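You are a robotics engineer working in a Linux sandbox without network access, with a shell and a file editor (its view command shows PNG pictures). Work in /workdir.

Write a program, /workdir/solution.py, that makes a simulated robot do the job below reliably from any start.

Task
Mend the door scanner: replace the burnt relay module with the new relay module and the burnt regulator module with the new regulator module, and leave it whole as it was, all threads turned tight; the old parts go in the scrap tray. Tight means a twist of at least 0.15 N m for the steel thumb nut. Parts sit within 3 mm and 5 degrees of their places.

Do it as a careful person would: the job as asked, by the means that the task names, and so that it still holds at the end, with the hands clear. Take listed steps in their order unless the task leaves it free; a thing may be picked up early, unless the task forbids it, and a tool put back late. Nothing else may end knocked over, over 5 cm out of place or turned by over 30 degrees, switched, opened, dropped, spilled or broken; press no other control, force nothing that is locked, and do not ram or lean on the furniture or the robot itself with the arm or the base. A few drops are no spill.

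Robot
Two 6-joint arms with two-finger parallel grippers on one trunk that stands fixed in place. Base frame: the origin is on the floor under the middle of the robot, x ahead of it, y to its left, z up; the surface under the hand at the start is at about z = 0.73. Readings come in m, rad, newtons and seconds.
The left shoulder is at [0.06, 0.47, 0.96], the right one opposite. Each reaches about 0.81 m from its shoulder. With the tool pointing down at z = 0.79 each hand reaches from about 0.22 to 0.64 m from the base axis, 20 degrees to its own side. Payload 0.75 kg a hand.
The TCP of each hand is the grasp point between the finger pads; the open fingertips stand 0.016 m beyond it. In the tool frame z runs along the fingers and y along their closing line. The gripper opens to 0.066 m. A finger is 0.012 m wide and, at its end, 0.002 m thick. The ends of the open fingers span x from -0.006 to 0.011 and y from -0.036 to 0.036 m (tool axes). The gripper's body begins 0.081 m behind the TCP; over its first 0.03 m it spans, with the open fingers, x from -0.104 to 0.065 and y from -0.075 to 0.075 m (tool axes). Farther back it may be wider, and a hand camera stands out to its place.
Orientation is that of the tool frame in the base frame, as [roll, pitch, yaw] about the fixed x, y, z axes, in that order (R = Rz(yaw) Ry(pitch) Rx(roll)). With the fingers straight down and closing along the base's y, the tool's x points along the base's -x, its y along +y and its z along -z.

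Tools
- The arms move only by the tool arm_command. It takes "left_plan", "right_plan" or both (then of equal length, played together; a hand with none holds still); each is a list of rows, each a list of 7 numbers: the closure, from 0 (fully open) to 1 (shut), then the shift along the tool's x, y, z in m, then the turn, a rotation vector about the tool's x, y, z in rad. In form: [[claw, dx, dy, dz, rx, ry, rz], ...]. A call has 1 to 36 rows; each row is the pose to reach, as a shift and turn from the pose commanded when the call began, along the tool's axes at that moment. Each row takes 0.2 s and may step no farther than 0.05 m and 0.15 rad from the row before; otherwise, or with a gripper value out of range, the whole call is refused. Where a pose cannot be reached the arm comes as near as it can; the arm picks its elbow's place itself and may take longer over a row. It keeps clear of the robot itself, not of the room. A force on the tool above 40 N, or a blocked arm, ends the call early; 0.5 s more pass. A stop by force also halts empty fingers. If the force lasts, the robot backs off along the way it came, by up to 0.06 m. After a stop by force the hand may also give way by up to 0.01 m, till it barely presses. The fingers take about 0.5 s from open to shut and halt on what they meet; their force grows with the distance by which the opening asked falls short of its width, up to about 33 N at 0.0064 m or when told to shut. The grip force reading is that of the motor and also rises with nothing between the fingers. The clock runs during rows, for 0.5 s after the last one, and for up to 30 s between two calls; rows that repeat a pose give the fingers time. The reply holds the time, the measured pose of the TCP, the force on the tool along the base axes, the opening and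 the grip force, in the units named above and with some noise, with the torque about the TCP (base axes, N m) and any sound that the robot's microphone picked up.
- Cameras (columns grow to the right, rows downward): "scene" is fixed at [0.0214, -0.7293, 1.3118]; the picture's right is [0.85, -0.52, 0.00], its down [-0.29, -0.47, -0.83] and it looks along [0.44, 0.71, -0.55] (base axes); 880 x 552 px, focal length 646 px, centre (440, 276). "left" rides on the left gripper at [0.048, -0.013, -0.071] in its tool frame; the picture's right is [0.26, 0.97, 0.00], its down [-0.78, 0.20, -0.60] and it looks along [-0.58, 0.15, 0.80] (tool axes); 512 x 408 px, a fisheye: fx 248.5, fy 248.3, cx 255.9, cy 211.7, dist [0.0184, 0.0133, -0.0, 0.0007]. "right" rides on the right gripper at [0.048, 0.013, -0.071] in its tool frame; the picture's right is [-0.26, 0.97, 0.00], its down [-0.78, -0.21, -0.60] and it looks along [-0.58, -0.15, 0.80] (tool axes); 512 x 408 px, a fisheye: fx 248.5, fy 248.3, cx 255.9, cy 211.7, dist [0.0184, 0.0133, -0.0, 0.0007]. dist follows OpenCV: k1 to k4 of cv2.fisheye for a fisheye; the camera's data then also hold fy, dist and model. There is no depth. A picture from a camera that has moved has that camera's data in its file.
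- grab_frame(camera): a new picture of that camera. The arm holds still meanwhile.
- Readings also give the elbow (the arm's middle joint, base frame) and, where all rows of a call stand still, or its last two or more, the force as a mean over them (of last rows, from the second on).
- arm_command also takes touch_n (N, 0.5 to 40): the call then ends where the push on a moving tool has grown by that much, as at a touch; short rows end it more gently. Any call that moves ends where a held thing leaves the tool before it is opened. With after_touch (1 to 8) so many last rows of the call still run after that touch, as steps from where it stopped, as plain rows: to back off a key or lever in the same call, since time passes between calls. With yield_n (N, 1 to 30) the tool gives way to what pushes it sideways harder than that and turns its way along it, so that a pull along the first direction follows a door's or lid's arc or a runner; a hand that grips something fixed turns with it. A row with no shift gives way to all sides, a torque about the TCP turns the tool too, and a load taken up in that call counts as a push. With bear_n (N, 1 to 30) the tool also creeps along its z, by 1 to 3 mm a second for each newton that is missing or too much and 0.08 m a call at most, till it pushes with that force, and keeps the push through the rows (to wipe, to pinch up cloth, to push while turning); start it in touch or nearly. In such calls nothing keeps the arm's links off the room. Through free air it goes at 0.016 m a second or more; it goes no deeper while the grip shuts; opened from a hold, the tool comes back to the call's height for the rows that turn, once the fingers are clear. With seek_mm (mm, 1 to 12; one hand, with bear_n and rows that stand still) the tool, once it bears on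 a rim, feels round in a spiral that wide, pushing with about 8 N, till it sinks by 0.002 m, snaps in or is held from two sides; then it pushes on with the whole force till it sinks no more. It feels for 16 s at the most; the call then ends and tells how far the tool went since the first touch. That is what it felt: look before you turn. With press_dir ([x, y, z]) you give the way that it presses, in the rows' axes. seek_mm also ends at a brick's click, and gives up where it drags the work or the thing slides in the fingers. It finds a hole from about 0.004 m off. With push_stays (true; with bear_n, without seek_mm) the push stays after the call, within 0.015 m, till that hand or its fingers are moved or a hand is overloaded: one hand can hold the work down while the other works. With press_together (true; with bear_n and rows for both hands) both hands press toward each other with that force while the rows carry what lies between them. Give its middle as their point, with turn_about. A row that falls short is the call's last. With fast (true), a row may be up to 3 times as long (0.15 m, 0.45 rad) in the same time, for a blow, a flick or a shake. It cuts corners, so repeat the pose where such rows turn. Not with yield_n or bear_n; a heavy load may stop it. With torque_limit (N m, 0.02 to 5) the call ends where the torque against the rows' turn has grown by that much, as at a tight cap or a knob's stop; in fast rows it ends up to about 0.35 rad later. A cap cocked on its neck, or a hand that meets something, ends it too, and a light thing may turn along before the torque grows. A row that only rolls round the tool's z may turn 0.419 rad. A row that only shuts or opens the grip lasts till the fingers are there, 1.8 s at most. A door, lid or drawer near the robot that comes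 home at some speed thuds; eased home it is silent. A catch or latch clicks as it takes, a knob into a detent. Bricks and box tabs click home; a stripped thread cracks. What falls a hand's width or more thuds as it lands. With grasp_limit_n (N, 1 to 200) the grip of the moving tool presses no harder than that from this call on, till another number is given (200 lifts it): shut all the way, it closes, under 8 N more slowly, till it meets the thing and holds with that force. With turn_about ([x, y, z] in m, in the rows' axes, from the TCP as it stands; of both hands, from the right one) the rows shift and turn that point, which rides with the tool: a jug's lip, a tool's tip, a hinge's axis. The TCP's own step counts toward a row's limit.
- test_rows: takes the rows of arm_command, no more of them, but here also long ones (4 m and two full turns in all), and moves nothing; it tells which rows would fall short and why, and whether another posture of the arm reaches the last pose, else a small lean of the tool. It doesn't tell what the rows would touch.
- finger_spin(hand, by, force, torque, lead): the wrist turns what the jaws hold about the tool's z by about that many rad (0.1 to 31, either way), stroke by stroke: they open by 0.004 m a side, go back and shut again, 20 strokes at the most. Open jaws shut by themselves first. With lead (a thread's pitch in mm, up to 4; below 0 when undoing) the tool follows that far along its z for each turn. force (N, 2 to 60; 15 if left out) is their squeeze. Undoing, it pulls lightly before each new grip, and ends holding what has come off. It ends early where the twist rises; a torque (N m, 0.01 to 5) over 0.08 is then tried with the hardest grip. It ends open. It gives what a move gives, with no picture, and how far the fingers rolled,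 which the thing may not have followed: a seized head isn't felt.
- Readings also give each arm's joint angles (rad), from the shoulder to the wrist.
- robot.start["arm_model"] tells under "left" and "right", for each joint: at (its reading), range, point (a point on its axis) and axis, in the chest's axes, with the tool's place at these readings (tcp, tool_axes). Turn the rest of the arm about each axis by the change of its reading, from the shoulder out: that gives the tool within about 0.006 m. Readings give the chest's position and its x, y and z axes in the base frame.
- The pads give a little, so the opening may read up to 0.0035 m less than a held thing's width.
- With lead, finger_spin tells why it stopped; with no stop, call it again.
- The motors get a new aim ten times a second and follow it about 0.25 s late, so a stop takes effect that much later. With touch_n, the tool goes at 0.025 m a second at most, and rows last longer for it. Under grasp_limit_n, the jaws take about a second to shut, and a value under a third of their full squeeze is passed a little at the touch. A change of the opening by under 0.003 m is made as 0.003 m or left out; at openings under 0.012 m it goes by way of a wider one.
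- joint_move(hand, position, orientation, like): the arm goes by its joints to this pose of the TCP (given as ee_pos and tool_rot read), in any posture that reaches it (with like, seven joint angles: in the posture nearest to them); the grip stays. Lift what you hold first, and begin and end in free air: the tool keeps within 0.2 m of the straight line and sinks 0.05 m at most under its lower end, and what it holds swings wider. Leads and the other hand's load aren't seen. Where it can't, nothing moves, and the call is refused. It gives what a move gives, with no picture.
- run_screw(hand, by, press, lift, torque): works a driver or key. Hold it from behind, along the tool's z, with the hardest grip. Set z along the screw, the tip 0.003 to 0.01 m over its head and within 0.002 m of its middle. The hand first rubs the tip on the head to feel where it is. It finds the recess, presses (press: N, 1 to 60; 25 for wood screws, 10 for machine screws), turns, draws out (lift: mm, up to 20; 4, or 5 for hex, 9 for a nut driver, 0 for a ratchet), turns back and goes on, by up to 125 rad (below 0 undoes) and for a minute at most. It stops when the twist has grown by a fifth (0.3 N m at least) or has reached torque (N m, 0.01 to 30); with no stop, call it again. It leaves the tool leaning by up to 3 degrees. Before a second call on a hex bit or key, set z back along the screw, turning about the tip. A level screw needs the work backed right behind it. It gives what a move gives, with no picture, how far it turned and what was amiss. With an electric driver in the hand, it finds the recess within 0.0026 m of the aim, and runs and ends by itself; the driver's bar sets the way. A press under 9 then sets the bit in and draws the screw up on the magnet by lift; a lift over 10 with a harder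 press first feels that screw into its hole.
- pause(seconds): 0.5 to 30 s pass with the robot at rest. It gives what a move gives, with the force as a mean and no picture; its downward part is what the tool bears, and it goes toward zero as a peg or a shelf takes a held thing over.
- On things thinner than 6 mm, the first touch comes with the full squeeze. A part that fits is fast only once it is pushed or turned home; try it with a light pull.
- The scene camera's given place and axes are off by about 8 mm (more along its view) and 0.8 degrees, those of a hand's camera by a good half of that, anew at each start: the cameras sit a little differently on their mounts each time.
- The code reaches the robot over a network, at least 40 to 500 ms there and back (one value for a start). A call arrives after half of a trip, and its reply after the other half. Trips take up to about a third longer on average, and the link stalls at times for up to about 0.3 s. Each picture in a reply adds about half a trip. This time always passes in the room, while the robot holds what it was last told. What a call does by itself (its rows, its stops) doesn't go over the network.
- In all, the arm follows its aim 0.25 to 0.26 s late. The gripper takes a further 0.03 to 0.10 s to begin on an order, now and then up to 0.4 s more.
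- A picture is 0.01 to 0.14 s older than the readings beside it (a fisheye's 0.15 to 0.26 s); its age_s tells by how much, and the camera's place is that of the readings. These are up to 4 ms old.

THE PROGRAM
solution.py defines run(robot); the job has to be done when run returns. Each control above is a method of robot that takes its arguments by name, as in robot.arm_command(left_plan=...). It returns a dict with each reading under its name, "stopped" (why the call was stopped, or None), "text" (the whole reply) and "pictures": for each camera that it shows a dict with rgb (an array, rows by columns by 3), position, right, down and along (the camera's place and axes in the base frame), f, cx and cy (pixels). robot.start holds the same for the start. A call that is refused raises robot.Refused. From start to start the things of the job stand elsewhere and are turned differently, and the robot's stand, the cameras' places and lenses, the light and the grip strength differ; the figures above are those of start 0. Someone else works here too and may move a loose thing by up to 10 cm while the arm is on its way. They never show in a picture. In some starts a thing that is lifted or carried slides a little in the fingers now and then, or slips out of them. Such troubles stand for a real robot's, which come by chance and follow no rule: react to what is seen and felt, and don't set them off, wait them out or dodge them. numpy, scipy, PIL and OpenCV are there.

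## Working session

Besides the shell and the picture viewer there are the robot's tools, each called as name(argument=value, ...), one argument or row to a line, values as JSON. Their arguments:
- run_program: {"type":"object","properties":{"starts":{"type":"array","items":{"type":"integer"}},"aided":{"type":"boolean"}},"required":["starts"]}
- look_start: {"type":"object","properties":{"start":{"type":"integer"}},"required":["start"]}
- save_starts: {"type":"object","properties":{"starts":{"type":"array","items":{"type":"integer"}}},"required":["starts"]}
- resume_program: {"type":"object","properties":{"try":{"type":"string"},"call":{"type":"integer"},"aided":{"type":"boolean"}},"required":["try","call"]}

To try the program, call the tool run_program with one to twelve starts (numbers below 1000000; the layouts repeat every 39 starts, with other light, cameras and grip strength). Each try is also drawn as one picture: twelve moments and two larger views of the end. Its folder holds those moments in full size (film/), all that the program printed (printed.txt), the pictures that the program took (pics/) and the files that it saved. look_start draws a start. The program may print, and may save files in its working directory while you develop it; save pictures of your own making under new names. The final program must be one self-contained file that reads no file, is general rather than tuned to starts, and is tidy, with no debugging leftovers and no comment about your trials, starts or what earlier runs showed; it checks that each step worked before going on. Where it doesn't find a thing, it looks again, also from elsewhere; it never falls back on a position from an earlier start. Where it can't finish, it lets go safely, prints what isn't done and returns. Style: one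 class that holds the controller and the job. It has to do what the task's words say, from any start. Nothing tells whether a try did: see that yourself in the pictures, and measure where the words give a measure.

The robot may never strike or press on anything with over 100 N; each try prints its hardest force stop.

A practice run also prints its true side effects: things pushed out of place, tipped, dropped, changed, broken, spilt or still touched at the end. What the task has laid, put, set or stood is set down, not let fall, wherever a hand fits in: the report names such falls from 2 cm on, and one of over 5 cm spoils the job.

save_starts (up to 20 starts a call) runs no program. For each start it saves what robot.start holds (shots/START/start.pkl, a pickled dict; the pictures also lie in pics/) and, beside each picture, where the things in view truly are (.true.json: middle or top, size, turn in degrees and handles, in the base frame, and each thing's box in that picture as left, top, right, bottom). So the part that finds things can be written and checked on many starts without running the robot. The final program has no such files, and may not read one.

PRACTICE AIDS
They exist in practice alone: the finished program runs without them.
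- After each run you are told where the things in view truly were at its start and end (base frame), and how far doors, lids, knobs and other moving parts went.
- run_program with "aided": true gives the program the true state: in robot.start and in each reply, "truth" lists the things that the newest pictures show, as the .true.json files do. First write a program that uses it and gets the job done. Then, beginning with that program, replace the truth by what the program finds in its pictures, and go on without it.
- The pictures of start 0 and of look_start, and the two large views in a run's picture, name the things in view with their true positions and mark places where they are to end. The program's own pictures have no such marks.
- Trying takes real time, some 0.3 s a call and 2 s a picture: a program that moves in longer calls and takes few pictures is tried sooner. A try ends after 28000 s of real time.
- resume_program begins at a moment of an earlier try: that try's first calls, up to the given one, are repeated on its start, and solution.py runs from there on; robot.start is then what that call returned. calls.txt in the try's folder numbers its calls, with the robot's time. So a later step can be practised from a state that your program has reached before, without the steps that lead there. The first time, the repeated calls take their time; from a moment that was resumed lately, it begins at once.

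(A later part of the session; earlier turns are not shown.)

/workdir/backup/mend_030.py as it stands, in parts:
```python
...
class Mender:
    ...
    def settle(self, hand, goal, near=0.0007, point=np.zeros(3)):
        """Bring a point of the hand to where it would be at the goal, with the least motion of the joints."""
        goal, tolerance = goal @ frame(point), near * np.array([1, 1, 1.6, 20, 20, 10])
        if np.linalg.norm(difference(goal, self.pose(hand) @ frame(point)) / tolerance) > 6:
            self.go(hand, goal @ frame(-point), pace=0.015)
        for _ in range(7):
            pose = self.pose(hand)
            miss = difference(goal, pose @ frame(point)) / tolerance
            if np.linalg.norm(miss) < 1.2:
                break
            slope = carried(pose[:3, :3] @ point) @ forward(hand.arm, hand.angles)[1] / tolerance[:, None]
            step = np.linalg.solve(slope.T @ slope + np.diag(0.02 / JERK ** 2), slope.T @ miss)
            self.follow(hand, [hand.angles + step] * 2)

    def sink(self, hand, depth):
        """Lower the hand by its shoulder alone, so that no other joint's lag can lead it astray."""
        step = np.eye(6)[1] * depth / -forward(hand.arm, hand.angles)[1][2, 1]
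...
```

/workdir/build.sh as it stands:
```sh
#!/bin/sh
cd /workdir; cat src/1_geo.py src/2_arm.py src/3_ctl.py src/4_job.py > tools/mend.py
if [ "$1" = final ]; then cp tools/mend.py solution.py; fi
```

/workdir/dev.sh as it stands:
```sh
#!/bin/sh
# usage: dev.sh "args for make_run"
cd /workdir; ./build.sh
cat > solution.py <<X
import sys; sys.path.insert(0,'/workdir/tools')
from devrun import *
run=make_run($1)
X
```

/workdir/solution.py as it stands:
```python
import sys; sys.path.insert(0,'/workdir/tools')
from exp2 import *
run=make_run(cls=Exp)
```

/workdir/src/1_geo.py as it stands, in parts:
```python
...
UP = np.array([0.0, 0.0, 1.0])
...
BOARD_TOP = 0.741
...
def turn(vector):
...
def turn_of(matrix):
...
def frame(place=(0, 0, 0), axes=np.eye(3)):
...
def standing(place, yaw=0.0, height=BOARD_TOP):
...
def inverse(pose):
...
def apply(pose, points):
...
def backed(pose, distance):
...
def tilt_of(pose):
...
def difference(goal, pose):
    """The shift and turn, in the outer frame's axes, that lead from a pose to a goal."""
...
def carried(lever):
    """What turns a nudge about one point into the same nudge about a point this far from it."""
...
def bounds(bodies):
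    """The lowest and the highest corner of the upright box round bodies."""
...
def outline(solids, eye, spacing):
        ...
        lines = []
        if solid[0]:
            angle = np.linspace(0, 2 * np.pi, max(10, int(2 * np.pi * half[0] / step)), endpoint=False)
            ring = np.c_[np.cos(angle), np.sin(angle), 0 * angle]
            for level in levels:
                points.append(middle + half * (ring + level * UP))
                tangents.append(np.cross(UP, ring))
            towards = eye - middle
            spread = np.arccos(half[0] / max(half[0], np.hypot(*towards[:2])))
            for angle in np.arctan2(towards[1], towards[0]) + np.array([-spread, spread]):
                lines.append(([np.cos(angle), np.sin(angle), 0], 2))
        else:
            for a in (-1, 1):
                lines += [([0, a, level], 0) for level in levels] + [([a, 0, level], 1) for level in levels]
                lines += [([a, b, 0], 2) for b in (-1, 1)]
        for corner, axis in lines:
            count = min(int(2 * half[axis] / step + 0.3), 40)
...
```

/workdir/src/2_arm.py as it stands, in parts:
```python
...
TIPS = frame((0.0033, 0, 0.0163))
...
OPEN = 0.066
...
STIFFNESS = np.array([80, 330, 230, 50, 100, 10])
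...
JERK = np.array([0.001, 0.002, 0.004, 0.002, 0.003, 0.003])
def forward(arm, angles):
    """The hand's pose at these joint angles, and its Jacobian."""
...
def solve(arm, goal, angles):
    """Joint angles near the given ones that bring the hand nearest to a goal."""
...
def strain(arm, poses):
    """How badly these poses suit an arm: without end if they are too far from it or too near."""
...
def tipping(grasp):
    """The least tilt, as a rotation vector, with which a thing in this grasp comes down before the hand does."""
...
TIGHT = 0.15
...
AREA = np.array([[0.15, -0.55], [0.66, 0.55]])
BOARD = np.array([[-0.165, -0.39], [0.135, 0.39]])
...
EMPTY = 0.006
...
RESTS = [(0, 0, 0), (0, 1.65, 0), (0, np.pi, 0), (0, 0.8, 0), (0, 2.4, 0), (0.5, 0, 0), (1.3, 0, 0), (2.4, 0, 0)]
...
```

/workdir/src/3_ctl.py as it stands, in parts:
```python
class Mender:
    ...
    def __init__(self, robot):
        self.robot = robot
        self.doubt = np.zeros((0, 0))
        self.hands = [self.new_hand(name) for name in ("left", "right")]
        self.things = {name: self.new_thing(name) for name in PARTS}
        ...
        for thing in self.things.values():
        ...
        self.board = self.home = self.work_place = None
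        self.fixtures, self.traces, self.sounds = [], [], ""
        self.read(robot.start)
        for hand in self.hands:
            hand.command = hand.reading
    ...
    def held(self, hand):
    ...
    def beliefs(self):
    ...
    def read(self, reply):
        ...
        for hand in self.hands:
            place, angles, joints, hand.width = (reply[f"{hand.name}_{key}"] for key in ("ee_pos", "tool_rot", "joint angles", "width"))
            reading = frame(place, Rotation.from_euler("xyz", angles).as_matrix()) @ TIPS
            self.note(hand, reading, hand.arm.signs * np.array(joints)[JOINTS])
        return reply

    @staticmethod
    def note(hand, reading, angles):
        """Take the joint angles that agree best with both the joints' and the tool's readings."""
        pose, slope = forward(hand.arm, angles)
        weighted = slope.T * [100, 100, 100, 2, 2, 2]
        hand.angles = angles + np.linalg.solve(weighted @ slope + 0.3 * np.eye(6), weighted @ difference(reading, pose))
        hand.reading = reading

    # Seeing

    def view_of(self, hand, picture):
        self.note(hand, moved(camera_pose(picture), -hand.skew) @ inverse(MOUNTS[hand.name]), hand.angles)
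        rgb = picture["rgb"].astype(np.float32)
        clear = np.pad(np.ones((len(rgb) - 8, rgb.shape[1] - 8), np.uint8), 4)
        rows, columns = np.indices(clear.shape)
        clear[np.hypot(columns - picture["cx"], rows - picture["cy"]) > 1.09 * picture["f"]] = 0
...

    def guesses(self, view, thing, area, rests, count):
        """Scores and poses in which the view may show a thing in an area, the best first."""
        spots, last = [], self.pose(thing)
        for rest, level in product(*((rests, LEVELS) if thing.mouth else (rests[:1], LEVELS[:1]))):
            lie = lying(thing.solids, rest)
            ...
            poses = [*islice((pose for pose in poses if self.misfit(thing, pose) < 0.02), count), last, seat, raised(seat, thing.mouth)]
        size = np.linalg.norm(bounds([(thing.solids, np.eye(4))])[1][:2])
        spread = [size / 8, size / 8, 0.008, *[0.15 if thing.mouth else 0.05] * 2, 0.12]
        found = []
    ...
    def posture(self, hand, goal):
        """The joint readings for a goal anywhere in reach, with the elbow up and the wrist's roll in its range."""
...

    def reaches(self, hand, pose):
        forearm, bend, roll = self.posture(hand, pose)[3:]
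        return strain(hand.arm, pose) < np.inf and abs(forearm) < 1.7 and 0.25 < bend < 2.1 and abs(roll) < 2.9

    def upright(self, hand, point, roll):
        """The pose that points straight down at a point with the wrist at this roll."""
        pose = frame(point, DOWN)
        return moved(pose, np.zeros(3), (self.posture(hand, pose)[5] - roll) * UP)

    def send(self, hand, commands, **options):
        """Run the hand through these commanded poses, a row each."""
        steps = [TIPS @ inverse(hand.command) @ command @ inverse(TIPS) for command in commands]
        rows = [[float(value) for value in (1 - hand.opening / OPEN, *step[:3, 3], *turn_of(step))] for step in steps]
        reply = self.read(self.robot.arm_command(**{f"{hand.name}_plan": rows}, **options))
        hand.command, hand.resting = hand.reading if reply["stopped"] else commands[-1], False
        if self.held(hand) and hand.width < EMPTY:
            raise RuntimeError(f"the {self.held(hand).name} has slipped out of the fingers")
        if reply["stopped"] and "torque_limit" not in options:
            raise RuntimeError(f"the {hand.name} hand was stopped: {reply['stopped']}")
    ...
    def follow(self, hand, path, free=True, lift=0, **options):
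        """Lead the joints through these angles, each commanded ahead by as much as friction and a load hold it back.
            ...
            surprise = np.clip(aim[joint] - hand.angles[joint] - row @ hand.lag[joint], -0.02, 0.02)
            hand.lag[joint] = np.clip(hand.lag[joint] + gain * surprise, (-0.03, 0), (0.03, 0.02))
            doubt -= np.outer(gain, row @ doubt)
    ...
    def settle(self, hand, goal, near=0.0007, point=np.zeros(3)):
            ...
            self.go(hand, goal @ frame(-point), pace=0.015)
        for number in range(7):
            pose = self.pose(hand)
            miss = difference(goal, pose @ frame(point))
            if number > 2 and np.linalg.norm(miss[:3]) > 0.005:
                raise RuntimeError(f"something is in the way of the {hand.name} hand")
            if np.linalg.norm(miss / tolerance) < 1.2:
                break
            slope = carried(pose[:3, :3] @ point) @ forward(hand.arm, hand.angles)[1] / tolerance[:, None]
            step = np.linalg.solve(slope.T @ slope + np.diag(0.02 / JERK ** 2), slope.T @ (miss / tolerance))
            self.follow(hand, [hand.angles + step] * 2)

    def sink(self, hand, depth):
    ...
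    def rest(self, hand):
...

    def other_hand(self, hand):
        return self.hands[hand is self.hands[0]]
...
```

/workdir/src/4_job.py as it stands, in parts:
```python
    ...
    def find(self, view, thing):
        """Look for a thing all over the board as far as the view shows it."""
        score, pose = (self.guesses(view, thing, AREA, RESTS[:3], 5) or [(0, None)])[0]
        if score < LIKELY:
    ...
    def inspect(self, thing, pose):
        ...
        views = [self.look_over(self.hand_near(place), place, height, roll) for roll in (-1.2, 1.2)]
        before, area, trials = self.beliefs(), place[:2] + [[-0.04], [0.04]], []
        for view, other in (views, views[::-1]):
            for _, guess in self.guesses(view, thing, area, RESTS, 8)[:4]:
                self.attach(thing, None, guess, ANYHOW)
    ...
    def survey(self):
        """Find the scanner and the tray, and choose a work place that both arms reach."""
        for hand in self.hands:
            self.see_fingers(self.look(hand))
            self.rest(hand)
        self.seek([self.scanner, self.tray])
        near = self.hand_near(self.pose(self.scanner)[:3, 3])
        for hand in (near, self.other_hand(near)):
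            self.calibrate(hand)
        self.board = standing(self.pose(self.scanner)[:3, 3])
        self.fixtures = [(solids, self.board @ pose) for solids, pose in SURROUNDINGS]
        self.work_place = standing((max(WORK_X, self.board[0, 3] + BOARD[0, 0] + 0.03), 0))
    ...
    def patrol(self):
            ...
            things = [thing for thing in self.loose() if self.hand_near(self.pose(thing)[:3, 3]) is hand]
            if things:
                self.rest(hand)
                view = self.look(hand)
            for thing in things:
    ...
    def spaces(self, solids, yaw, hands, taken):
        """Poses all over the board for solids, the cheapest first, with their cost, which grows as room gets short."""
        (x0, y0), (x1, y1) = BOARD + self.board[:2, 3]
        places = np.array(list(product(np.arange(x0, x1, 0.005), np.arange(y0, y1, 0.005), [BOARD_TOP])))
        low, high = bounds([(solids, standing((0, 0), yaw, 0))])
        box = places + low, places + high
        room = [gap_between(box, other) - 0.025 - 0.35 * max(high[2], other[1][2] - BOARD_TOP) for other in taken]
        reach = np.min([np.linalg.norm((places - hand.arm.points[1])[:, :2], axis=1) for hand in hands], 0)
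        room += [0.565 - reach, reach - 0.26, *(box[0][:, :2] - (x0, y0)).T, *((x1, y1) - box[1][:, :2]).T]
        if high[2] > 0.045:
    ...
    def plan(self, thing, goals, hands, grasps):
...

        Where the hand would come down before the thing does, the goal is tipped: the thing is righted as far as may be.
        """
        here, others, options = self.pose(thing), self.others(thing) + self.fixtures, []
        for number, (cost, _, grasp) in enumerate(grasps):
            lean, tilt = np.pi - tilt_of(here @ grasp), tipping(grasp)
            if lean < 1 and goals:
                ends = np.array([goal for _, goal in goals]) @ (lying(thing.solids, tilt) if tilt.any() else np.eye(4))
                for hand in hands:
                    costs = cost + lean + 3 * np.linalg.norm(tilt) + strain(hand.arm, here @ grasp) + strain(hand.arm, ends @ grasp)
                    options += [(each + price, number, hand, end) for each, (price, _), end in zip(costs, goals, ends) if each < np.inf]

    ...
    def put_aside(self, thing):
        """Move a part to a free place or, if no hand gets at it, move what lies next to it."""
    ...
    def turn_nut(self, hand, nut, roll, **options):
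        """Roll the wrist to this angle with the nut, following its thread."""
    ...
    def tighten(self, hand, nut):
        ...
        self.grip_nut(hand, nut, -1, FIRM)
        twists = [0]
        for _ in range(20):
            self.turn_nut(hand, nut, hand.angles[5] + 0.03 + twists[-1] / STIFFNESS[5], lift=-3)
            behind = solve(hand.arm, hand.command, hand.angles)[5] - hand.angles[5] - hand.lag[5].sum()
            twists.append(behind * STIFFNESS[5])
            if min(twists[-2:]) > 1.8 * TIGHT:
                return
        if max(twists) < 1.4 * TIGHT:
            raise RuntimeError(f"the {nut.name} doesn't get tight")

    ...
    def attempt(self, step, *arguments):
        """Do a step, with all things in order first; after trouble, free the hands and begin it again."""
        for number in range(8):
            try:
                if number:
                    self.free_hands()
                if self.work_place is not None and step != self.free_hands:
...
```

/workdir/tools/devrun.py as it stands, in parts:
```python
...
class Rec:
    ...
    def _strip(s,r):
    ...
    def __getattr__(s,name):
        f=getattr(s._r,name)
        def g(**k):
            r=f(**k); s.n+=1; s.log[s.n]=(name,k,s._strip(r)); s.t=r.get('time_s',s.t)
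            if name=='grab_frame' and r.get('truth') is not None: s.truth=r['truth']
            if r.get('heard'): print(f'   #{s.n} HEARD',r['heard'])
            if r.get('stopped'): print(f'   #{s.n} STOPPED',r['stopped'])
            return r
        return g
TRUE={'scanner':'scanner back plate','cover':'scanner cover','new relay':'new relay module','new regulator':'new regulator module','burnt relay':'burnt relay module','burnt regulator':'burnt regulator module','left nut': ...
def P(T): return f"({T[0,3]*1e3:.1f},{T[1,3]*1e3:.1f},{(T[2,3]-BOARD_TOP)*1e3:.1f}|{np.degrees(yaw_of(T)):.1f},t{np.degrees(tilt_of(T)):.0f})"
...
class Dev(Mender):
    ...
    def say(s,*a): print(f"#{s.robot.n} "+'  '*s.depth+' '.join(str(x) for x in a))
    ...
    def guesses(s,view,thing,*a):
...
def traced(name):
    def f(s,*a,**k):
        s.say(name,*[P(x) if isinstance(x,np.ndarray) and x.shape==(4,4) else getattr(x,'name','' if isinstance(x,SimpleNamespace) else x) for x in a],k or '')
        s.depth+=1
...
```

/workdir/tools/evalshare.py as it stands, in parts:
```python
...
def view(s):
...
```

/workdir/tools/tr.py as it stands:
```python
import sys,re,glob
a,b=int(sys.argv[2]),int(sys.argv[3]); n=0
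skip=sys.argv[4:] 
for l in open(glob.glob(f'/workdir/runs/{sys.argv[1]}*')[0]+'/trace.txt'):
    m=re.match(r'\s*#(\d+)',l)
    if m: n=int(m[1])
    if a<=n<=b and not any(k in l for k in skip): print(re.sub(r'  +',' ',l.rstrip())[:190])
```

run_program(
  starts=[18],
  aided=true,
)

```text
start 18: the program ran to its end; ended at 11 s after 12 calls; force stops 0; side effects: none; picture: runs/033_start18/film.png
truly, at the start (base frame, m): scanner cover middle [0.468, 0.035, 0.774], turned -90.0 degrees; new relay module middle [0.278, 0.16, 0.743], turned 76.0 degrees; new regulator module middle [0.425, 0.275, 0.753], turned 81.0 degrees; steel thumb nut middle [0.469, 0.101, 0.808], turned -90.0 degrees; steel thumb nut middle [0.469, -0.031, 0.808], turned -90.0 degrees; door scrap top [0.379, -0.265, 0.745], turned -90.0 degrees; scrap tray middle [0.379, -0.265, 0.755], turned -90.0 degrees; scanner back plate middle [0.468, 0.035, 0.776], turned -90.0 degrees; grey project board middle [0.456, 0.035, 0.735], turned -90.0 degrees; leaflet middle [0.726, 0.035, 0.863], turned -90.0 degrees
truly, at the end (base frame, m): scanner cover middle [0.468, 0.035, 0.774], turned -90.0 degrees; new relay module middle [0.278, 0.16, 0.743], turned 76.0 degrees; new regulator module middle [0.425, 0.275, 0.753], turned 81.0 degrees; steel thumb nut middle [0.469, 0.101, 0.808], turned -90.0 degrees; steel thumb nut middle [0.469, -0.031, 0.808], turned -90.0 degrees; door scrap top [0.379, -0.265, 0.745], turned -90.0 degrees; scrap tray middle [0.379, -0.265, 0.755], turned -90.0 degrees; scanner back plate middle [0.468, 0.035, 0.776], turned -90.0 degrees; grey project board middle [0.456, 0.035, 0.735], turned -90.0 degrees
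 {'stopped': None, 'text': 'every row is in reach', 'every row is in reach': '', 'pictures': {}}
1.6 -0.8 wrist [280.    4.1 898.1] {'stopped': None, 'text': 'every row is in reach', 'every row is in reach': '', 'pictures': {}}
-1.6 0.8 wrist [280.   -0.5 893.3] {'stopped': None, 'text': 'every row is in reach', 'every row is in reach': '', 'pictures': {}}
-1.6 -0.8 wrist [280.  309.9 898.1] {'stopped': None, 'text': 'every row is in reach', 'every row is in reach': '', 'pictures': {}}
3.1 0.8 wrist [122.5 157.  893.3] {'stopped': None, 'text': "left hand would fall short: row 7, 8 (row 7: the arm would meet the robot's body; short by 0.038 m and 0.384 rad; no clear posture reaches the last pose from here)", 'left hand would fall short': "row 7, 8 (row 7: the arm would meet the robot's body; short by 0.038 m and 0.384 rad; no clear posture reaches the last pose from here)", 'pictures': {}}
3.1 -0.8 wrist [432.9 157.  898.1] {'stopped': None, 'text': 'every row is in reach', 'every row is in reach': '', 'pictures': {}}
{'left_ee_pos': [0.3323, 0.2996, 0.9283], 'left_tool_rot': [-3.133, 0.004, 3.14], 'left_wrist_force': [3.7, -3.0, -0.1], 'left_mean force': [3.77, -2.85, -0.27], 'left_wrist_torque': [0.08, 0.11, -0.02], 'left_width': 0.066, 'left_grip_force': 0.1, 'left_joint angles': [0.557, -0.028, 0.0, 2.059, 0.007, 1.103, 0.552], 'left_elbow': [0.1041, 0.4431, 1.2619]}
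{'text': 'time_s: 11.3\nleft_ee_pos: [0.3323, 0.2999, 0.9268]\nleft_tool_rot: [-3.135, 0.002, 3.14]\nleft_wrist_force: [0.5, 0.1, 1.3]\nleft_wrist_torque: [0.0, -0.11, -0.03]\nleft_width: 0.066\nleft_grip_force: 0.1\nleft_joint angles: [0.557, -0.024, 0.0, 2.061, 0.005, 1.101, 0.552]\nleft_elbow: [0.1039, 0.442, 1.2608]\nright_ee_pos: [0.3317, -0.2988, 0.9288]\nright_tool_rot: [3.133, 0.002, -3.141]\nright_wrist_force: [2.7, 1.8, -1.0]\nright_wrist_torque: [-0.06, 0.1, -0.02]\nright_width: 0.066\nright_grip_force: 0.1\nright_joint angles: [0.557, -0.028, 0.0, 2.059, 0.009, 1.105, 0.553]\nright_elbow: [0.1031, -0.443, 1.2619]\nchest position: [0.0001, 0.0, 0.96]\nchest axes: [[1.0, 0.0, 0.0], [0.0, 1.0, 0.0], [0.0, 0.0, 1.0]]', 'time_s': 11.3, 'left_ee_pos': [0.3323, 0.2999, 0.9268], 'left_tool_rot': [-3.135, 0.002, 3.14], 'left_wrist_force': [0.5, 0.1, 1.3], 'left_wrist_torque': [0.0, -0.11, -0.03], 'left_width': 0.066, 'left_grip_force': 0.1, 'left_joint angles': [0.557, -0.024, 0.0, 2.061, 0.005, 1.101, 0.552], 'left_elbow': [0.1039, 0.442, 1.2608]}
END calls 4 time 11.3 cpu 0.128360659
```

```bash
cd /workdir && cat > tools/ed.py <<'X'
def sub(path, old, new):
    path='/workdir/src/'+{'g':'1_geo.py','a':'2_arm.py','c':'3_ctl.py','j':'4_job.py'}[path]
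    s=open(path).read(); assert s.count(old)==1,(path,old,s.count(old)); open(path,'w').write(s.replace(old,new))
X
python3 - <<'X'
import sys; sys.path.insert(0,'tools')
from ed import sub
sub('c','''    def reaches(self, hand, pose):
        forearm, bend, roll = self.posture(hand, pose)[3:]
        return strain(hand.arm, pose) < np.inf and abs(forearm) < 1.7 and 0.25 < bend < 2.1 and abs(roll) < 2.9
''','''    def reaches(self, hand, pose):
        """Whether a hand gets to a pose along its fingers, with its joints well in range and clear of the robot."""
        near, there = (self.posture(hand, each) for each in (backed(pose, 0.06), backed(pose, -0.005)))
        if strain(hand.arm, pose) == np.inf or abs(there[3]) > 1.7 or not 0.25 < there[4] < 2.1 or abs(there[5]) > 2.9:
            return False
        commands = [forward(hand.arm, angles)[0] for angles in [*np.linspace(hand.angles, near, 9), there]]
        return "fall short" not in self.robot.test_rows(**self.rows_for(hand, commands))["text"]
''')
sub('c','''    def send(self, hand, commands, **options):
        """Run the hand through these commanded poses, a row each."""
        steps = [TIPS @ inverse(hand.command) @ command @ inverse(TIPS) for command in commands]
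        rows = [[float(value) for value in (1 - hand.opening / OPEN, *step[:3, 3], *turn_of(step))] for step in steps]
        reply = self.read(self.robot.arm_command(**{f"{hand.name}_plan": rows}, **options))
        hand.command, hand.resting = hand.reading if reply["stopped"] else commands[-1], False
        if self.held(hand) and hand.width < EMPTY:
            raise RuntimeError(f"the {self.held(hand).name} has slipped out of the fingers")
''','''    @staticmethod
    def rows_for(hand, commands):
        steps = [TIPS @ inverse(hand.command) @ command @ inverse(TIPS) for command in commands]
        return {f"{hand.name}_plan": [np.r_[1 - hand.opening / OPEN, step[:3, 3], turn_of(step)].tolist() for step in steps]}

    def send(self, hand, commands, **options):
        """Run the hand through these commanded poses, a row each."""
        reply = self.read(self.robot.arm_command(**self.rows_for(hand, commands), **options))
        short = "out of reach" in reply["text"]
        hand.command, hand.resting = hand.reading if reply["stopped"] or short else commands[-1], False
        if self.held(hand) and hand.width < EMPTY:
            raise RuntimeError(f"the {self.held(hand).name} has slipped out of the fingers")
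        if short:
            raise RuntimeError(f"the {hand.name} hand fell short")
''')
sub('c','''            place, angles, joints, hand.width = (reply[f"{hand.name}_{key}"] for key in ("ee_pos", "tool_rot", "joint angles", "width"))
            reading = frame(place, Rotation.from_euler("xyz", angles).as_matrix()) @ TIPS
''','''            place, angles, joints, hand.width, hand.torque = (reply[f"{hand.name}_{key}"] for key in (
                "ee_pos", "tool_rot", "joint angles", "width", "wrist_torque"))
            reading = frame(place, Rotation.from_euler("xyz", angles).as_matrix()) @ TIPS
            hand.here = dict(hand=hand.name, position=place, orientation=angles, like=joints)
''')
sub('c','''    def other_hand(self, hand):''','''    def reset_command(self, hand):
        """Command a hand in free air to where it is: after a stop, what it was last told is known only roughly."""
        command = hand.reading
        self.read(self.robot.joint_move(**hand.here))
        hand.command = command

    def other_hand(self, hand):''')
sub('c','''        for number in range(7):
            pose = self.pose(hand)
            miss = difference(goal, pose @ frame(point))
            if number > 2 and np.linalg.norm(miss[:3]) > 0.005:
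                raise RuntimeError(f"something is in the way of the {hand.name} hand")
            if np.linalg.norm(miss / tolerance) < 1.2:
                break
            slope = carried(pose[:3, :3] @ point) @ forward(hand.arm, hand.angles)[1] / tolerance[:, None]
            step = np.linalg.solve(slope.T @ slope + np.diag(0.02 / JERK ** 2), slope.T @ (miss / tolerance))
            self.follow(hand, [hand.angles + step] * 2)
''','''        for _ in range(7):
            pose = self.pose(hand)
            miss = difference(goal, pose @ frame(point)) / tolerance
            if np.linalg.norm(miss) < 1.2:
                return
            slope = carried(pose[:3, :3] @ point) @ forward(hand.arm, hand.angles)[1] / tolerance[:, None]
            step = np.linalg.solve(slope.T @ slope + np.diag(0.02 / JERK ** 2), slope.T @ miss)
            self.follow(hand, [hand.angles + step] * 2)
        if np.linalg.norm(goal[:3, 3] - apply(self.pose(hand), point)) > 0.005:
            raise RuntimeError(f"something is in the way of the {hand.name} hand")
''')
sub('c','(-0.03, 0), (0.03, 0.02))','(-0.04, 0), (0.04, 0.02))')
sub('c','''        self.fixtures, self.traces, self.sounds = [], [], ""
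''','''        self.fixtures, self.traces, self.sounds, self.setbacks = [], [], "", 0
''')
sub('c','''    def guesses(self, view, thing, area, rests, count):
        """Scores and poses in which the view may show a thing in an area, the best first."""
        spots, last = [], self.pose(thing)
''','''    def guesses(self, view, thing, place, within, rests, count):
        """Scores and poses in which the view may show a thing within some way of a place, the best first."""
        size, last, spots = np.linalg.norm(bounds([(thing.solids, np.eye(4))])[1][:2]), self.pose(thing), []
        area = np.clip(place[:2] + np.array([[-1], [1]]) * (within + size), *AREA)
''')
sub('c','''        size = np.linalg.norm(bounds([(thing.solids, np.eye(4))])[1][:2])
        spread =''','''        spread =''')
sub('j','''        """Look for a thing all over the board as far as the view shows it."""
        score, pose = (self.guesses(view, thing, AREA, RESTS[:3], 5) or [(0, None)])[0]''','''        """Look for a thing round about under a view."""
        score, pose = (self.guesses(view, thing, view.pose[:3, 3], 0.2, RESTS[:3], 5) or [(0, None)])[0]''')
sub('j','''        before, area, trials = self.beliefs(), place[:2] + [[-0.04], [0.04]], []''','''        before, trials = self.beliefs(), []''')
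sub('j','self.guesses(view, thing, area, RESTS, 8)','self.guesses(view, thing, place, 0.015, RESTS, 8)')
sub('j','''        self.board = standing(self.pose(self.scanner)[:3, 3])
''','''        self.board = self.pose(self.scanner)
''')
sub('j','''        (x0, y0), (x1, y1) = BOARD + self.board[:2, 3]
        places = np.array(list(product(np.arange(x0, x1, 0.005), np.arange(y0, y1, 0.005), [BOARD_TOP])))
        low, high = bounds([(solids, standing((0, 0), yaw, 0))])
        box = places + low, places + high
''','''        grid = np.array(list(product(*(np.arange(first, last, 0.005) for first, last in BOARD.T), [0])))
        places = apply(self.board, grid)
        low, high = bounds([(solids, standing((0, 0), yaw, 0))])
        box = places + low, places + high
''')
sub('j','''*(box[0][:, :2] - (x0, y0)).T, *((x1, y1) - box[1][:, :2]).T]''','''*((grid + low)[:, :2] - BOARD[0]).T, *(BOARD[1] - (grid + high)[:, :2]).T]''')
sub('j','''        Where the hand would come down before the thing does, the goal is tipped: the thing is righted as far as may be.
        """
        here, others, options = self.pose(thing), self.others(thing) + self.fixtures, []
        for number, (cost, _, grasp) in enumerate(grasps):
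            lean, tilt = np.pi - tilt_of(here @ grasp), tipping(grasp)
''','''        Where the hand would come down before the thing does, the goal is tipped: the thing is righted as far as may be.
        After setbacks the costs are shuffled a little, so that the same way isn't tried again and again.
        """
        for hand in self.hands:
            self.rest(hand)
        here, others, options = self.pose(thing), self.others(thing) + self.fixtures, []
        shuffle = 0.2 * max(self.setbacks - 1, 0) * np.random.default_rng(self.setbacks).random(len(grasps))
        for number, (cost, _, grasp) in enumerate(grasps):
            cost, lean, tilt = cost + shuffle[number], np.pi - tilt_of(here @ grasp), tipping(grasp)
''')
sub('j','''            if things:
                self.put_aside(max(things, key=lambda thing: self.box(thing)[1][2]))
''','''            if not things:
                return
            self.put_aside(max(things, key=lambda thing: self.box(thing)[1][2]))
''')
sub('j','''        twists = [0]
        for _ in range(20):
            self.turn_nut(hand, nut, hand.angles[5] + 0.03 + twists[-1] / STIFFNESS[5], lift=-3)
            behind = solve(hand.arm, hand.command, hand.angles)[5] - hand.angles[5] - hand.lag[5].sum()
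            twists.append(behind * STIFFNESS[5])
            if min(twists[-2:]) > 1.8 * TIGHT:
                return
        if max(twists) < 1.4 * TIGHT:
''','''        self.turn_nut(hand, nut, hand.angles[5], lift=-3)
        twists = []
        for _ in range(24):
            self.send(hand, [hand.command @ frame(axes=turn(0.025 * UP))] * 2)
            twists.append(hand.torque[2])
            if sum(twists[-3:]) / 3 > 2 * TIGHT:
                return
        if np.mean(twists[-6:]) < 1.4 * TIGHT:
''')
sub('j','''        for hand in self.hands:
            self.rest(hand)

    def attempt(''','''        for hand in self.hands:
            self.rest(hand)
            self.reset_command(hand)

    def attempt(''')
sub('j','''        for number in range(8):
            try:
                if number:
''','''        for self.setbacks in range(8):
            try:
                if self.setbacks:
''')
d='/workdir/tools/devrun.py'
s=open(d).read()
s=s.replace("""        f=getattr(s._r,name)
""","""        f=getattr(s._r,name)
        if name=='test_rows':
            def t(**k):
                r=f(**k); s.n+=1; s.log[s.n]=(name,k,s._strip(r))
                if 'short' in r['text']: print(f'   #{s.n} TEST',r['text'][:110])
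                return r
            return t
""")
s=s.replace("s.say(name,*[P(x)","s.say(name,*[round(x,3) if isinstance(x,float) else np.round(x*1e3) if isinstance(x,np.ndarray) and x.ndim==1 else P(x)")
open(d,'w').write(s)
X
./dev.sh "stop=2"; tail -3 runs/033_start18/calls.txt
```

```text
10 8.8 s test_rows
11 10.2 s pause
12 11.3 s joint_move
```

run_program(
  starts=[18],
  aided=true,
)

```text
start 18: the program ran to its end; ended at 259 s after 146 calls; force stops 0; side effects: door plate was pushed out of place; picture: runs/034_start18/film.png
truly, at the start (base frame, m): scanner cover middle [0.468, 0.035, 0.774], turned -90.0 degrees; new relay module middle [0.278, 0.16, 0.743], turned 76.0 degrees; new regulator module middle [0.425, 0.275, 0.753], turned 81.0 degrees; steel thumb nut middle [0.469, 0.101, 0.808], turned -90.0 degrees; steel thumb nut middle [0.469, -0.031, 0.808], turned -90.0 degrees; door scrap top [0.379, -0.265, 0.745], turned -90.0 degrees; scrap tray middle [0.379, -0.265, 0.755], turned -90.0 degrees; scanner back plate middle [0.468, 0.035, 0.776], turned -90.0 degrees; grey project board middle [0.456, 0.035, 0.735], turned -90.0 degrees; leaflet middle [0.726, 0.035, 0.863], turned -90.0 degrees
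truly, at the end (base frame, m): scanner cover middle [0.378, 0.002, 0.774], turned -89.0 degrees; new relay module middle [0.342, 0.201, 0.753], turned 0.0 degrees; new regulator module middle [0.425, 0.275, 0.753], turned 81.0 degrees; steel thumb nut middle [0.377, 0.068, 0.808], turned -89.0 degrees; steel thumb nut middle [0.378, -0.064, 0.808], turned -89.0 degrees; door scrap top [0.379, -0.265, 0.745], turned -90.0 degrees; scrap tray middle [0.379, -0.265, 0.755], turned -90.0 degrees; grey project board middle [0.456, 0.035, 0.735], turned -90.0 degrees; scanner back plate middle [0.378, 0.002, 0.776], turned -89.0 degrees
SUMMARY
#146 The scanner is mended.
END calls 146 time 258.5 cpu 64.284746187
```

```bash
cd /workdir && python3 tools/tr.py 034_start18 41 122 settle grip trial look_over TEST | cut -c1-185; grep -c TEST runs/034_start18/trace.txt
```

```text
#41 guesses new regulator 5.6s 0.87(427.0,274.2,2.9|170.4,t0) 0.63(425.6,267.7,7.4|168.8,t21) 0.59(427.5,275.1,2.1|-10.1,t7) 0.54(433.7,271.0,6.7|158.6,t35)
#41 guesses new regulator 5.6s 0.90(427.2,274.5,3.6|170.3,t1) 0.77(427.9,279.0,5.0|170.8,t15) 0.65(427.2,274.6,3.7|-9.6,t1) 0.56(440.9,282.2,19.5|-91.5,t84)
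#41 inspected new regulator True (427.2,274.2,3.3|170.3,t1) None err[ 2.1 -0.7 3.3] dyaw -0.7 tilt 0
#41 put_aside new relay
#63 plan new relay 288 goals 0.6s left w48 o66 grasp[5. 0. 8.5] at(283.6,158.3,0.6|5.3,t159) goal(339.2,239.2,4.3|90.0,t41) hand(339.2,248.6,7.5|-90.0,t134)
#63 pick new relay
#66 see l new relay: ok 0.63 d[-2.4 -0.4 0. ][-0.2 0.9 -0.2] (289.7,155.3,6.8|161.6,t108) err[ 0.7 -1.7 1.2] dyaw -4.4 tilt 107
#68 see l new relay: ok 0.67 d[-0.3 0.1 0.1][-0. 0.4 0.1] (289.8,155.3,6.6|161.9,t107) err[ 0.8 -1.8 1.1] dyaw -4.1 tilt 107
#71 set_down left new relay (339.2,239.2,4.3|90.0,t41)
#75 see l new relay: ok 0.94 d[ 0.1 1.5 -1. ][ 1.1 -0. 0.1] (339.4,239.0,22.4|90.5,t40) err[ 1.5 -0.3 -0.6] dyaw -0.5 tilt 40
#79 release left new relay None (338.0,239.1,4.8|90.2,t40)
#82 lose new relay
#84 guesses new relay 4.7s 0.88(339.6,239.6,6.2|90.1,t51) 0.68(339.7,239.6,6.1|-90.3,t53) 0.60(340.6,248.0,-0.6|90.4,t5) 0.51(339.8,247.9,0.3|-89.7,t7)
#84 inspect new relay (339.6,239.6,6.2|90.1,t51)
#88 guesses new relay 4.9s 0.78(339.4,239.7,5.6|90.4,t51) 0.78(339.4,239.7,5.6|90.4,t51) 0.62(339.4,240.9,4.3|-90.9,t55) 0.58(339.3,239.6,5.9|-89.6,t51)
#88 guesses new relay 5.2s 0.89(339.2,239.2,6.4|90.2,t51) 0.89(339.2,239.2,6.4|90.2,t51) 0.81(339.2,239.5,6.5|-89.9,t64) 0.81(339.1,239.5,6.5|-89.9,t63)
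#88 inspected new relay True (339.4,239.6,6.0|90.3,t51) None err[ 2.3 -1.1 1.5] dyaw -0.7 tilt 51
#88 put_aside new relay
#96 plan new relay 290 goals 0.3s left w48 o66 grasp[3.9 0. 5.6] at(339.3,246.4,6.5|151.0,t179) goal(344.2,198.2,0.0|90.0,t0) hand(344.2,202.0,5.6|90.0,t130)
#96 pick new relay
#98 see l new relay: ok 0.87 d[-0.5 -0.2 -0. ][0. 0.1 0. ] (339.0,239.4,6.0|90.4,t51) err[ 1.8 -1.3 1.5] dyaw -0.6 tilt 51
#100 see l new relay: ok 0.81 d[0. 0.1 0.2][-0.1 0. -0.1] (339.0,239.5,6.1|90.3,t51) err[ 1.9 -1.3 1.5] dyaw -0.7 tilt 51
#103 set_down left new relay (344.2,198.2,0.0|90.0,t0)
#107 see l new relay: ok 0.61 d[-0.2 1. -0.5][-1.7 0.1 0.1] (345.5,199.5,14.0|90.5,t2) err[ 0.5 -0.2 -1.1] dyaw -0.5 tilt 0
#111 release left new relay None (343.2,200.5,0.0|90.0,t0)
#115 see l new relay: ok 0.81 d[-0.3 0.9 -0.2][-0.1 0. 0.9] (343.2,200.8,0.0|90.6,t0) err[ 1.2 -0.2 -0.1] dyaw 0.6 tilt 0
#120 plan scanner 1 goals 0.1s left w58 o66 grasp[-0. -1.2 38.1] at(468.5,31.3,38.1|-90.4,t166) goal(375.0,0.0,0.0|0.0,t0) hand(375.0,-1.2,38.1|-90.0,t166)
#120 pick scanner
18
```

```bash
cd /workdir && ./dev.sh ""
```

```text
(no output)
```

run_program(
  starts=[0,7,24,25,28,31],
  aided=true,
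)

```text
start 0: the program ran to its end; ended at 1483 s after 1004 calls; force stops 0; side effects: none; picture: runs/035_start0/film.png
truly, at the start (base frame, m): scanner cover middle [0.418, -0.065, 0.774], turned -90.0 degrees; new relay module middle [0.446, 0.095, 0.753], turned -51.0 degrees; new regulator module middle [0.328, 0.154, 0.753], turned -42.0 degrees; steel thumb nut middle [0.419, 0.001, 0.808], turned -90.0 degrees; steel thumb nut middle [0.419, -0.131, 0.808], turned -90.0 degrees; door scrap top [0.329, -0.365, 0.745], turned -90.0 degrees; scrap tray middle [0.329, -0.365, 0.755], turned -90.0 degrees; scanner back plate middle [0.418, -0.065, 0.776], turned -90.0 degrees; grey project board middle [0.406, -0.065, 0.735], turned -90.0 degrees; leaflet middle [0.681, -0.052, 0.863], turned -92.0 degrees
truly, at the end (base frame, m): scanner cover middle [0.42, -0.062, 0.774], turned -90.0 degrees; steel thumb nut middle [0.42, 0.003, 0.808], turned -96.0 degrees; steel thumb nut middle [0.418, -0.129, 0.808], turned -31.0 degrees; burnt relay module middle [0.331, -0.332, 0.757], turned -90.0 degrees; burnt regulator module middle [0.331, -0.396, 0.757], turned -90.0 degrees; door scrap top [0.329, -0.365, 0.745], turned -90.0 degrees; scrap tray middle [0.329, -0.365, 0.755], turned -90.0 degrees; scanner back plate middle [0.419, -0.063, 0.776], turned -90.0 degrees; grey project board middle [0.406, -0.065, 0.735], turned -90.0 degrees; leaflet middle [0.681, -0.052, 0.863], turned -92.0 degrees; blue plug middle [0.424, 0.692, 0.736], turned 90.0 degrees
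SUMMARY
#197 Trouble: the left nut has slipped out of the fingers
#936 Trouble: the right nut doesn't get tight
#1004 The scanner is mended.
END calls 1004 time 1482.9 cpu 166.293101942

start 7: the program ran to its end; ended at 1676 s after 1201 calls; force stops 0; side effects: none; picture: runs/035_start7/film.png
truly, at the start (base frame, m): scanner cover middle [0.469, -0.115, 0.774], turned -90.0 degrees; new relay module middle [0.432, 0.072, 0.753], turned -132.0 degrees; new regulator module middle [0.384, 0.198, 0.753], turned 136.0 degrees; steel thumb nut middle [0.469, -0.049, 0.808], turned -90.0 degrees; steel thumb nut middle [0.469, -0.181, 0.808], turned -90.0 degrees; door scrap top [0.379, -0.415, 0.745], turned -90.0 degrees; scrap tray middle [0.379, -0.415, 0.755], turned -90.0 degrees; scanner back plate middle [0.469, -0.115, 0.776], turned -90.0 degrees; grey project board middle [0.456, -0.115, 0.735], turned -90.0 degrees; leaflet middle [0.736, -0.117, 0.863], turned -90.0 degrees
truly, at the end (base frame, m): scanner cover middle [0.47, -0.114, 0.774], turned -90.0 degrees; steel thumb nut middle [0.469, -0.048, 0.808], turned 90.0 degrees; burnt relay module middle [0.378, -0.381, 0.757], turned -91.0 degrees; burnt regulator module middle [0.378, -0.448, 0.757], turned -90.0 degrees; door scrap top [0.379, -0.415, 0.745], turned -90.0 degrees; scrap tray middle [0.379, -0.415, 0.755], turned -90.0 degrees; scanner back plate middle [0.469, -0.114, 0.776], turned -90.0 degrees; grey project board middle [0.456, -0.115, 0.735], turned -90.0 degrees; blue plug middle [0.474, 0.642, 0.736], turned 90.0 degrees; leaflet middle [0.736, -0.117, 0.863], turned -90.0 degrees
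SUMMARY
#603 Trouble: the clamp sticks on the studs
#726 Trouble: the coil board has slipped out of the fingers
#904 Trouble: the left nut isn't where it was
#933 Trouble: the left nut has slipped out of the fingers
#1201 The scanner is mended.
END calls 1201 time 1675.7 cpu 170.875379186

start 24: the program ran to its end; ended at 1571 s after 949 calls; force stops 0; side effects: none; picture: runs/035_start24/film.png
truly, at the start (base frame, m): scanner cover middle [0.418, -0.015, 0.774], turned -90.0 degrees; new relay module middle [0.445, 0.158, 0.753], turned 125.0 degrees; new regulator module middle [0.268, 0.28, 0.753], turned 52.0 degrees; steel thumb nut middle [0.418, 0.051, 0.808], turned -90.0 degrees; steel thumb nut middle [0.418, -0.081, 0.808], turned -90.0 degrees; door scrap top [0.329, -0.315, 0.745], turned -90.0 degrees; scanner back plate middle [0.418, -0.015, 0.776], turned -90.0 degrees; grey project board middle [0.406, -0.015, 0.735], turned -90.0 degrees; scrap tray middle [0.329, -0.315, 0.755], turned -90.0 degrees; leaflet middle [0.681, -0.039, 0.863], turned -89.0 degrees
truly, at the end (base frame, m): scanner cover middle [0.42, -0.015, 0.774], turned -90.0 degrees; steel thumb nut middle [0.419, 0.051, 0.808], turned -109.0 degrees; steel thumb nut middle [0.419, -0.081, 0.808], turned -35.0 degrees; burnt relay module middle [0.326, -0.282, 0.757], turned -90.0 degrees; burnt regulator module middle [0.329, -0.346, 0.757], turned -90.0 degrees; door scrap top [0.328, -0.315, 0.745], turned -90.0 degrees; scrap tray middle [0.328, -0.315, 0.755], turned -90.0 degrees; scanner back plate middle [0.419, -0.015, 0.776], turned -90.0 degrees; grey project board middle [0.406, -0.015, 0.735], turned -90.0 degrees; leaflet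 middle [0.681, -0.039, 0.863], turned -89.0 degrees
SUMMARY
#879 Trouble: the right nut doesn't get tight
#949 The scanner is mended.
END calls 949 time 1571.3 cpu 132.050561659

start 25: the program ran to its end; ended at 1357 s after 929 calls; force stops 0; side effects: none; picture: runs/035_start25/film.png
truly, at the start (base frame, m): scanner cover middle [0.418, -0.015, 0.774], turned -90.0 degrees; new relay module middle [0.291, 0.178, 0.753], turned 41.0 degrees; new regulator module middle [0.393, 0.276, 0.753], turned 32.0 degrees; steel thumb nut middle [0.418, 0.051, 0.808], turned -90.0 degrees; steel thumb nut middle [0.418, -0.081, 0.808], turned -90.0 degrees; door scrap top [0.329, -0.315, 0.745], turned -90.0 degrees; scanner back plate middle [0.418, -0.015, 0.776], turned -90.0 degrees; grey project board middle [0.406, -0.015, 0.735], turned -90.0 degrees; scrap tray middle [0.329, -0.315, 0.755], turned -90.0 degrees; leaflet middle [0.676, -0.015, 0.863], turned -90.0 degrees
truly, at the end (base frame, m): scanner cover middle [0.418, -0.015, 0.774], turned -91.0 degrees; steel thumb nut middle [0.419, 0.052, 0.808], turned -107.0 degrees; steel thumb nut middle [0.416, -0.08, 0.808], turned -24.0 degrees; burnt relay module middle [0.329, -0.281, 0.757], turned -89.0 degrees; burnt regulator module middle [0.331, -0.347, 0.757], turned -90.0 degrees; door scrap top [0.329, -0.315, 0.745], turned -90.0 degrees; scrap tray middle [0.329, -0.315, 0.755], turned -90.0 degrees; scanner back plate middle [0.417, -0.014, 0.776], turned -91.0 degrees; grey project board middle [0.406, -0.015, 0.735], turned -90.0 degrees
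SUMMARY
#265 Trouble: the cover has slipped out of the fingers
#929 The scanner is mended.
END calls 929 time 1357.1 cpu 113.375540389

start 28: the program ran to its end; ended at 3379 s after 8857 calls; force stops 0; side effects: door plate was pushed out of place; picture: runs/035_start28/film.png
truly, at the start (base frame, m): scanner cover middle [0.418, -0.065, 0.774], turned -90.0 degrees; new relay module middle [0.342, 0.042, 0.753], turned 171.0 degrees; new regulator module middle [0.36, 0.156, 0.753], turned 105.0 degrees; steel thumb nut middle [0.418, 0.001, 0.808], turned -90.0 degrees; steel thumb nut middle [0.418, -0.131, 0.808], turned -90.0 degrees; door scrap top [0.329, -0.365, 0.745], turned -90.0 degrees; scanner back plate middle [0.418, -0.065, 0.776], turned -90.0 degrees; grey project board middle [0.406, -0.065, 0.735], turned -90.0 degrees; scrap tray middle [0.329, -0.365, 0.755], turned -90.0 degrees; leaflet middle [0.685, -0.081, 0.863], turned -91.0 degrees
truly, at the end (base frame, m): module clamp middle [0.373, -0.001, 0.766], turned -89.0 degrees; coil board middle [0.421, 0.008, 0.749], turned -89.0 degrees; scanner cover middle [0.538, -0.203, 0.768], turned -90.0 degrees; new relay module middle [0.372, 0.026, 0.763], turned -89.0 degrees; new regulator module middle [0.373, -0.031, 0.763], turned -89.0 degrees; steel thumb nut middle [0.272, 0.073, 0.748], turned 140.0 degrees; steel thumb nut middle [0.38, -0.17, 0.748], turned 142.0 degrees; burnt relay module middle [0.333, -0.331, 0.757], turned -91.0 degrees; burnt regulator module middle [0.33, -0.396, 0.757], turned -91.0 degrees; door scrap top [0.329, -0.365, 0.745], turned -90.0 degrees; scrap tray middle [0.329, -0.365, 0.755], turned -90.0 degrees; grey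 project board middle [0.406, -0.065, 0.735], turned -90.0 degrees; scanner back plate middle [0.373, -0.002, 0.776], turned -89.0 degrees; leaflet middle [0.685, -0.081, 0.863], turned -91.0 degrees; blue plug middle [0.424, 0.692, 0.736], turned 90.0 degrees
SUMMARY
#319 Trouble: the coil board has slipped out of the fingers
#653 Trouble: the coil board has slipped out of the fingers
#4749 Trouble: something is in the way of the right hand
#4760 Trouble: something is in the way of the right hand
#8081 Trouble: the cover has slipped out of the fingers
#8287 Trouble: no hand gets at the coil board
#8477 Trouble: no hand gets at the coil board
#8666 Trouble: no hand gets at the coil board
#8855 Trouble: no hand gets at the coil board
#8857 Not done: put the coil board back; put the cover back; screw the left nut tight; screw the right nut tight; put the scanner back in its place
END calls 8857 time 3378.8 cpu 460.652912082

start 31: the program ran to its end; ended at 1385 s after 925 calls; force stops 0; side effects: none; picture: runs/035_start31/film.png
truly, at the start (base frame, m): scanner cover middle [0.418, -0.115, 0.774], turned -90.0 degrees; new relay module middle [0.267, 0.012, 0.753], turned 111.0 degrees; new regulator module middle [0.408, 0.11, 0.753], turned -52.0 degrees; steel thumb nut middle [0.418, -0.049, 0.808], turned -90.0 degrees; steel thumb nut middle [0.418, -0.181, 0.808], turned -90.0 degrees; door scrap top [0.329, -0.415, 0.745], turned -90.0 degrees; scanner back plate middle [0.418, -0.115, 0.776], turned -90.0 degrees; grey project board middle [0.406, -0.115, 0.735], turned -90.0 degrees; scrap tray middle [0.329, -0.415, 0.755], turned -90.0 degrees; leaflet middle [0.676, -0.115, 0.863], turned -90.0 degrees
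truly, at the end (base frame, m): scanner cover middle [0.417, -0.116, 0.774], turned -90.0 degrees; steel thumb nut middle [0.417, -0.05, 0.808], turned -127.0 degrees; steel thumb nut middle [0.416, -0.182, 0.808], turned -31.0 degrees; burnt relay module middle [0.328, -0.381, 0.757], turned -91.0 degrees; burnt regulator module middle [0.328, -0.447, 0.757], turned -90.0 degrees; door scrap top [0.329, -0.415, 0.745], turned -90.0 degrees; scrap tray middle [0.329, -0.415, 0.755], turned -90.0 degrees; scanner back plate middle [0.416, -0.116, 0.776], turned -90.0 degrees; grey project board middle [0.406, -0.115, 0.735], turned -90.0 degrees; leaflet middle [0.676, -0.115, 0.863], turned -90.0 degrees; blue plug middle [0.424, 0.642, 0.736], turned 90.0 degrees
SUMMARY
#863 Trouble: the right nut doesn't get tight
#925 The scanner is mended.
END calls 925 time 1384.8 cpu 128.006706163
```

```bash
cd /workdir && cp tools/mend.py backup/mend_035.py && wc -l src/*.py && ls runs | tail -20 && cat build.sh dev.sh
```

```text
  428 src/1_geo.py
  219 src/2_arm.py
  353 src/3_ctl.py
  599 src/4_job.py
 1599 total
029_start31
030_start32
030_start33
030_start34
030_start35
030_start36
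030_start37
030_start38
031_start31
032_start14
032_start16
032_start18
033_start18
034_start18
035_start0
035_start24
035_start25
035_start28
035_start31
035_start7
#!/bin/sh
cd /workdir; cat src/1_geo.py src/2_arm.py src/3_ctl.py src/4_job.py > tools/mend.py
if [ "$1" = final ]; then cp tools/mend.py solution.py; fi
#!/bin/sh
# usage: dev.sh "args for make_run"
cd /workdir; ./build.sh
cat > solution.py <<X
import sys; sys.path.insert(0,'/workdir/tools')
from devrun import *
run=make_run($1)
X
```

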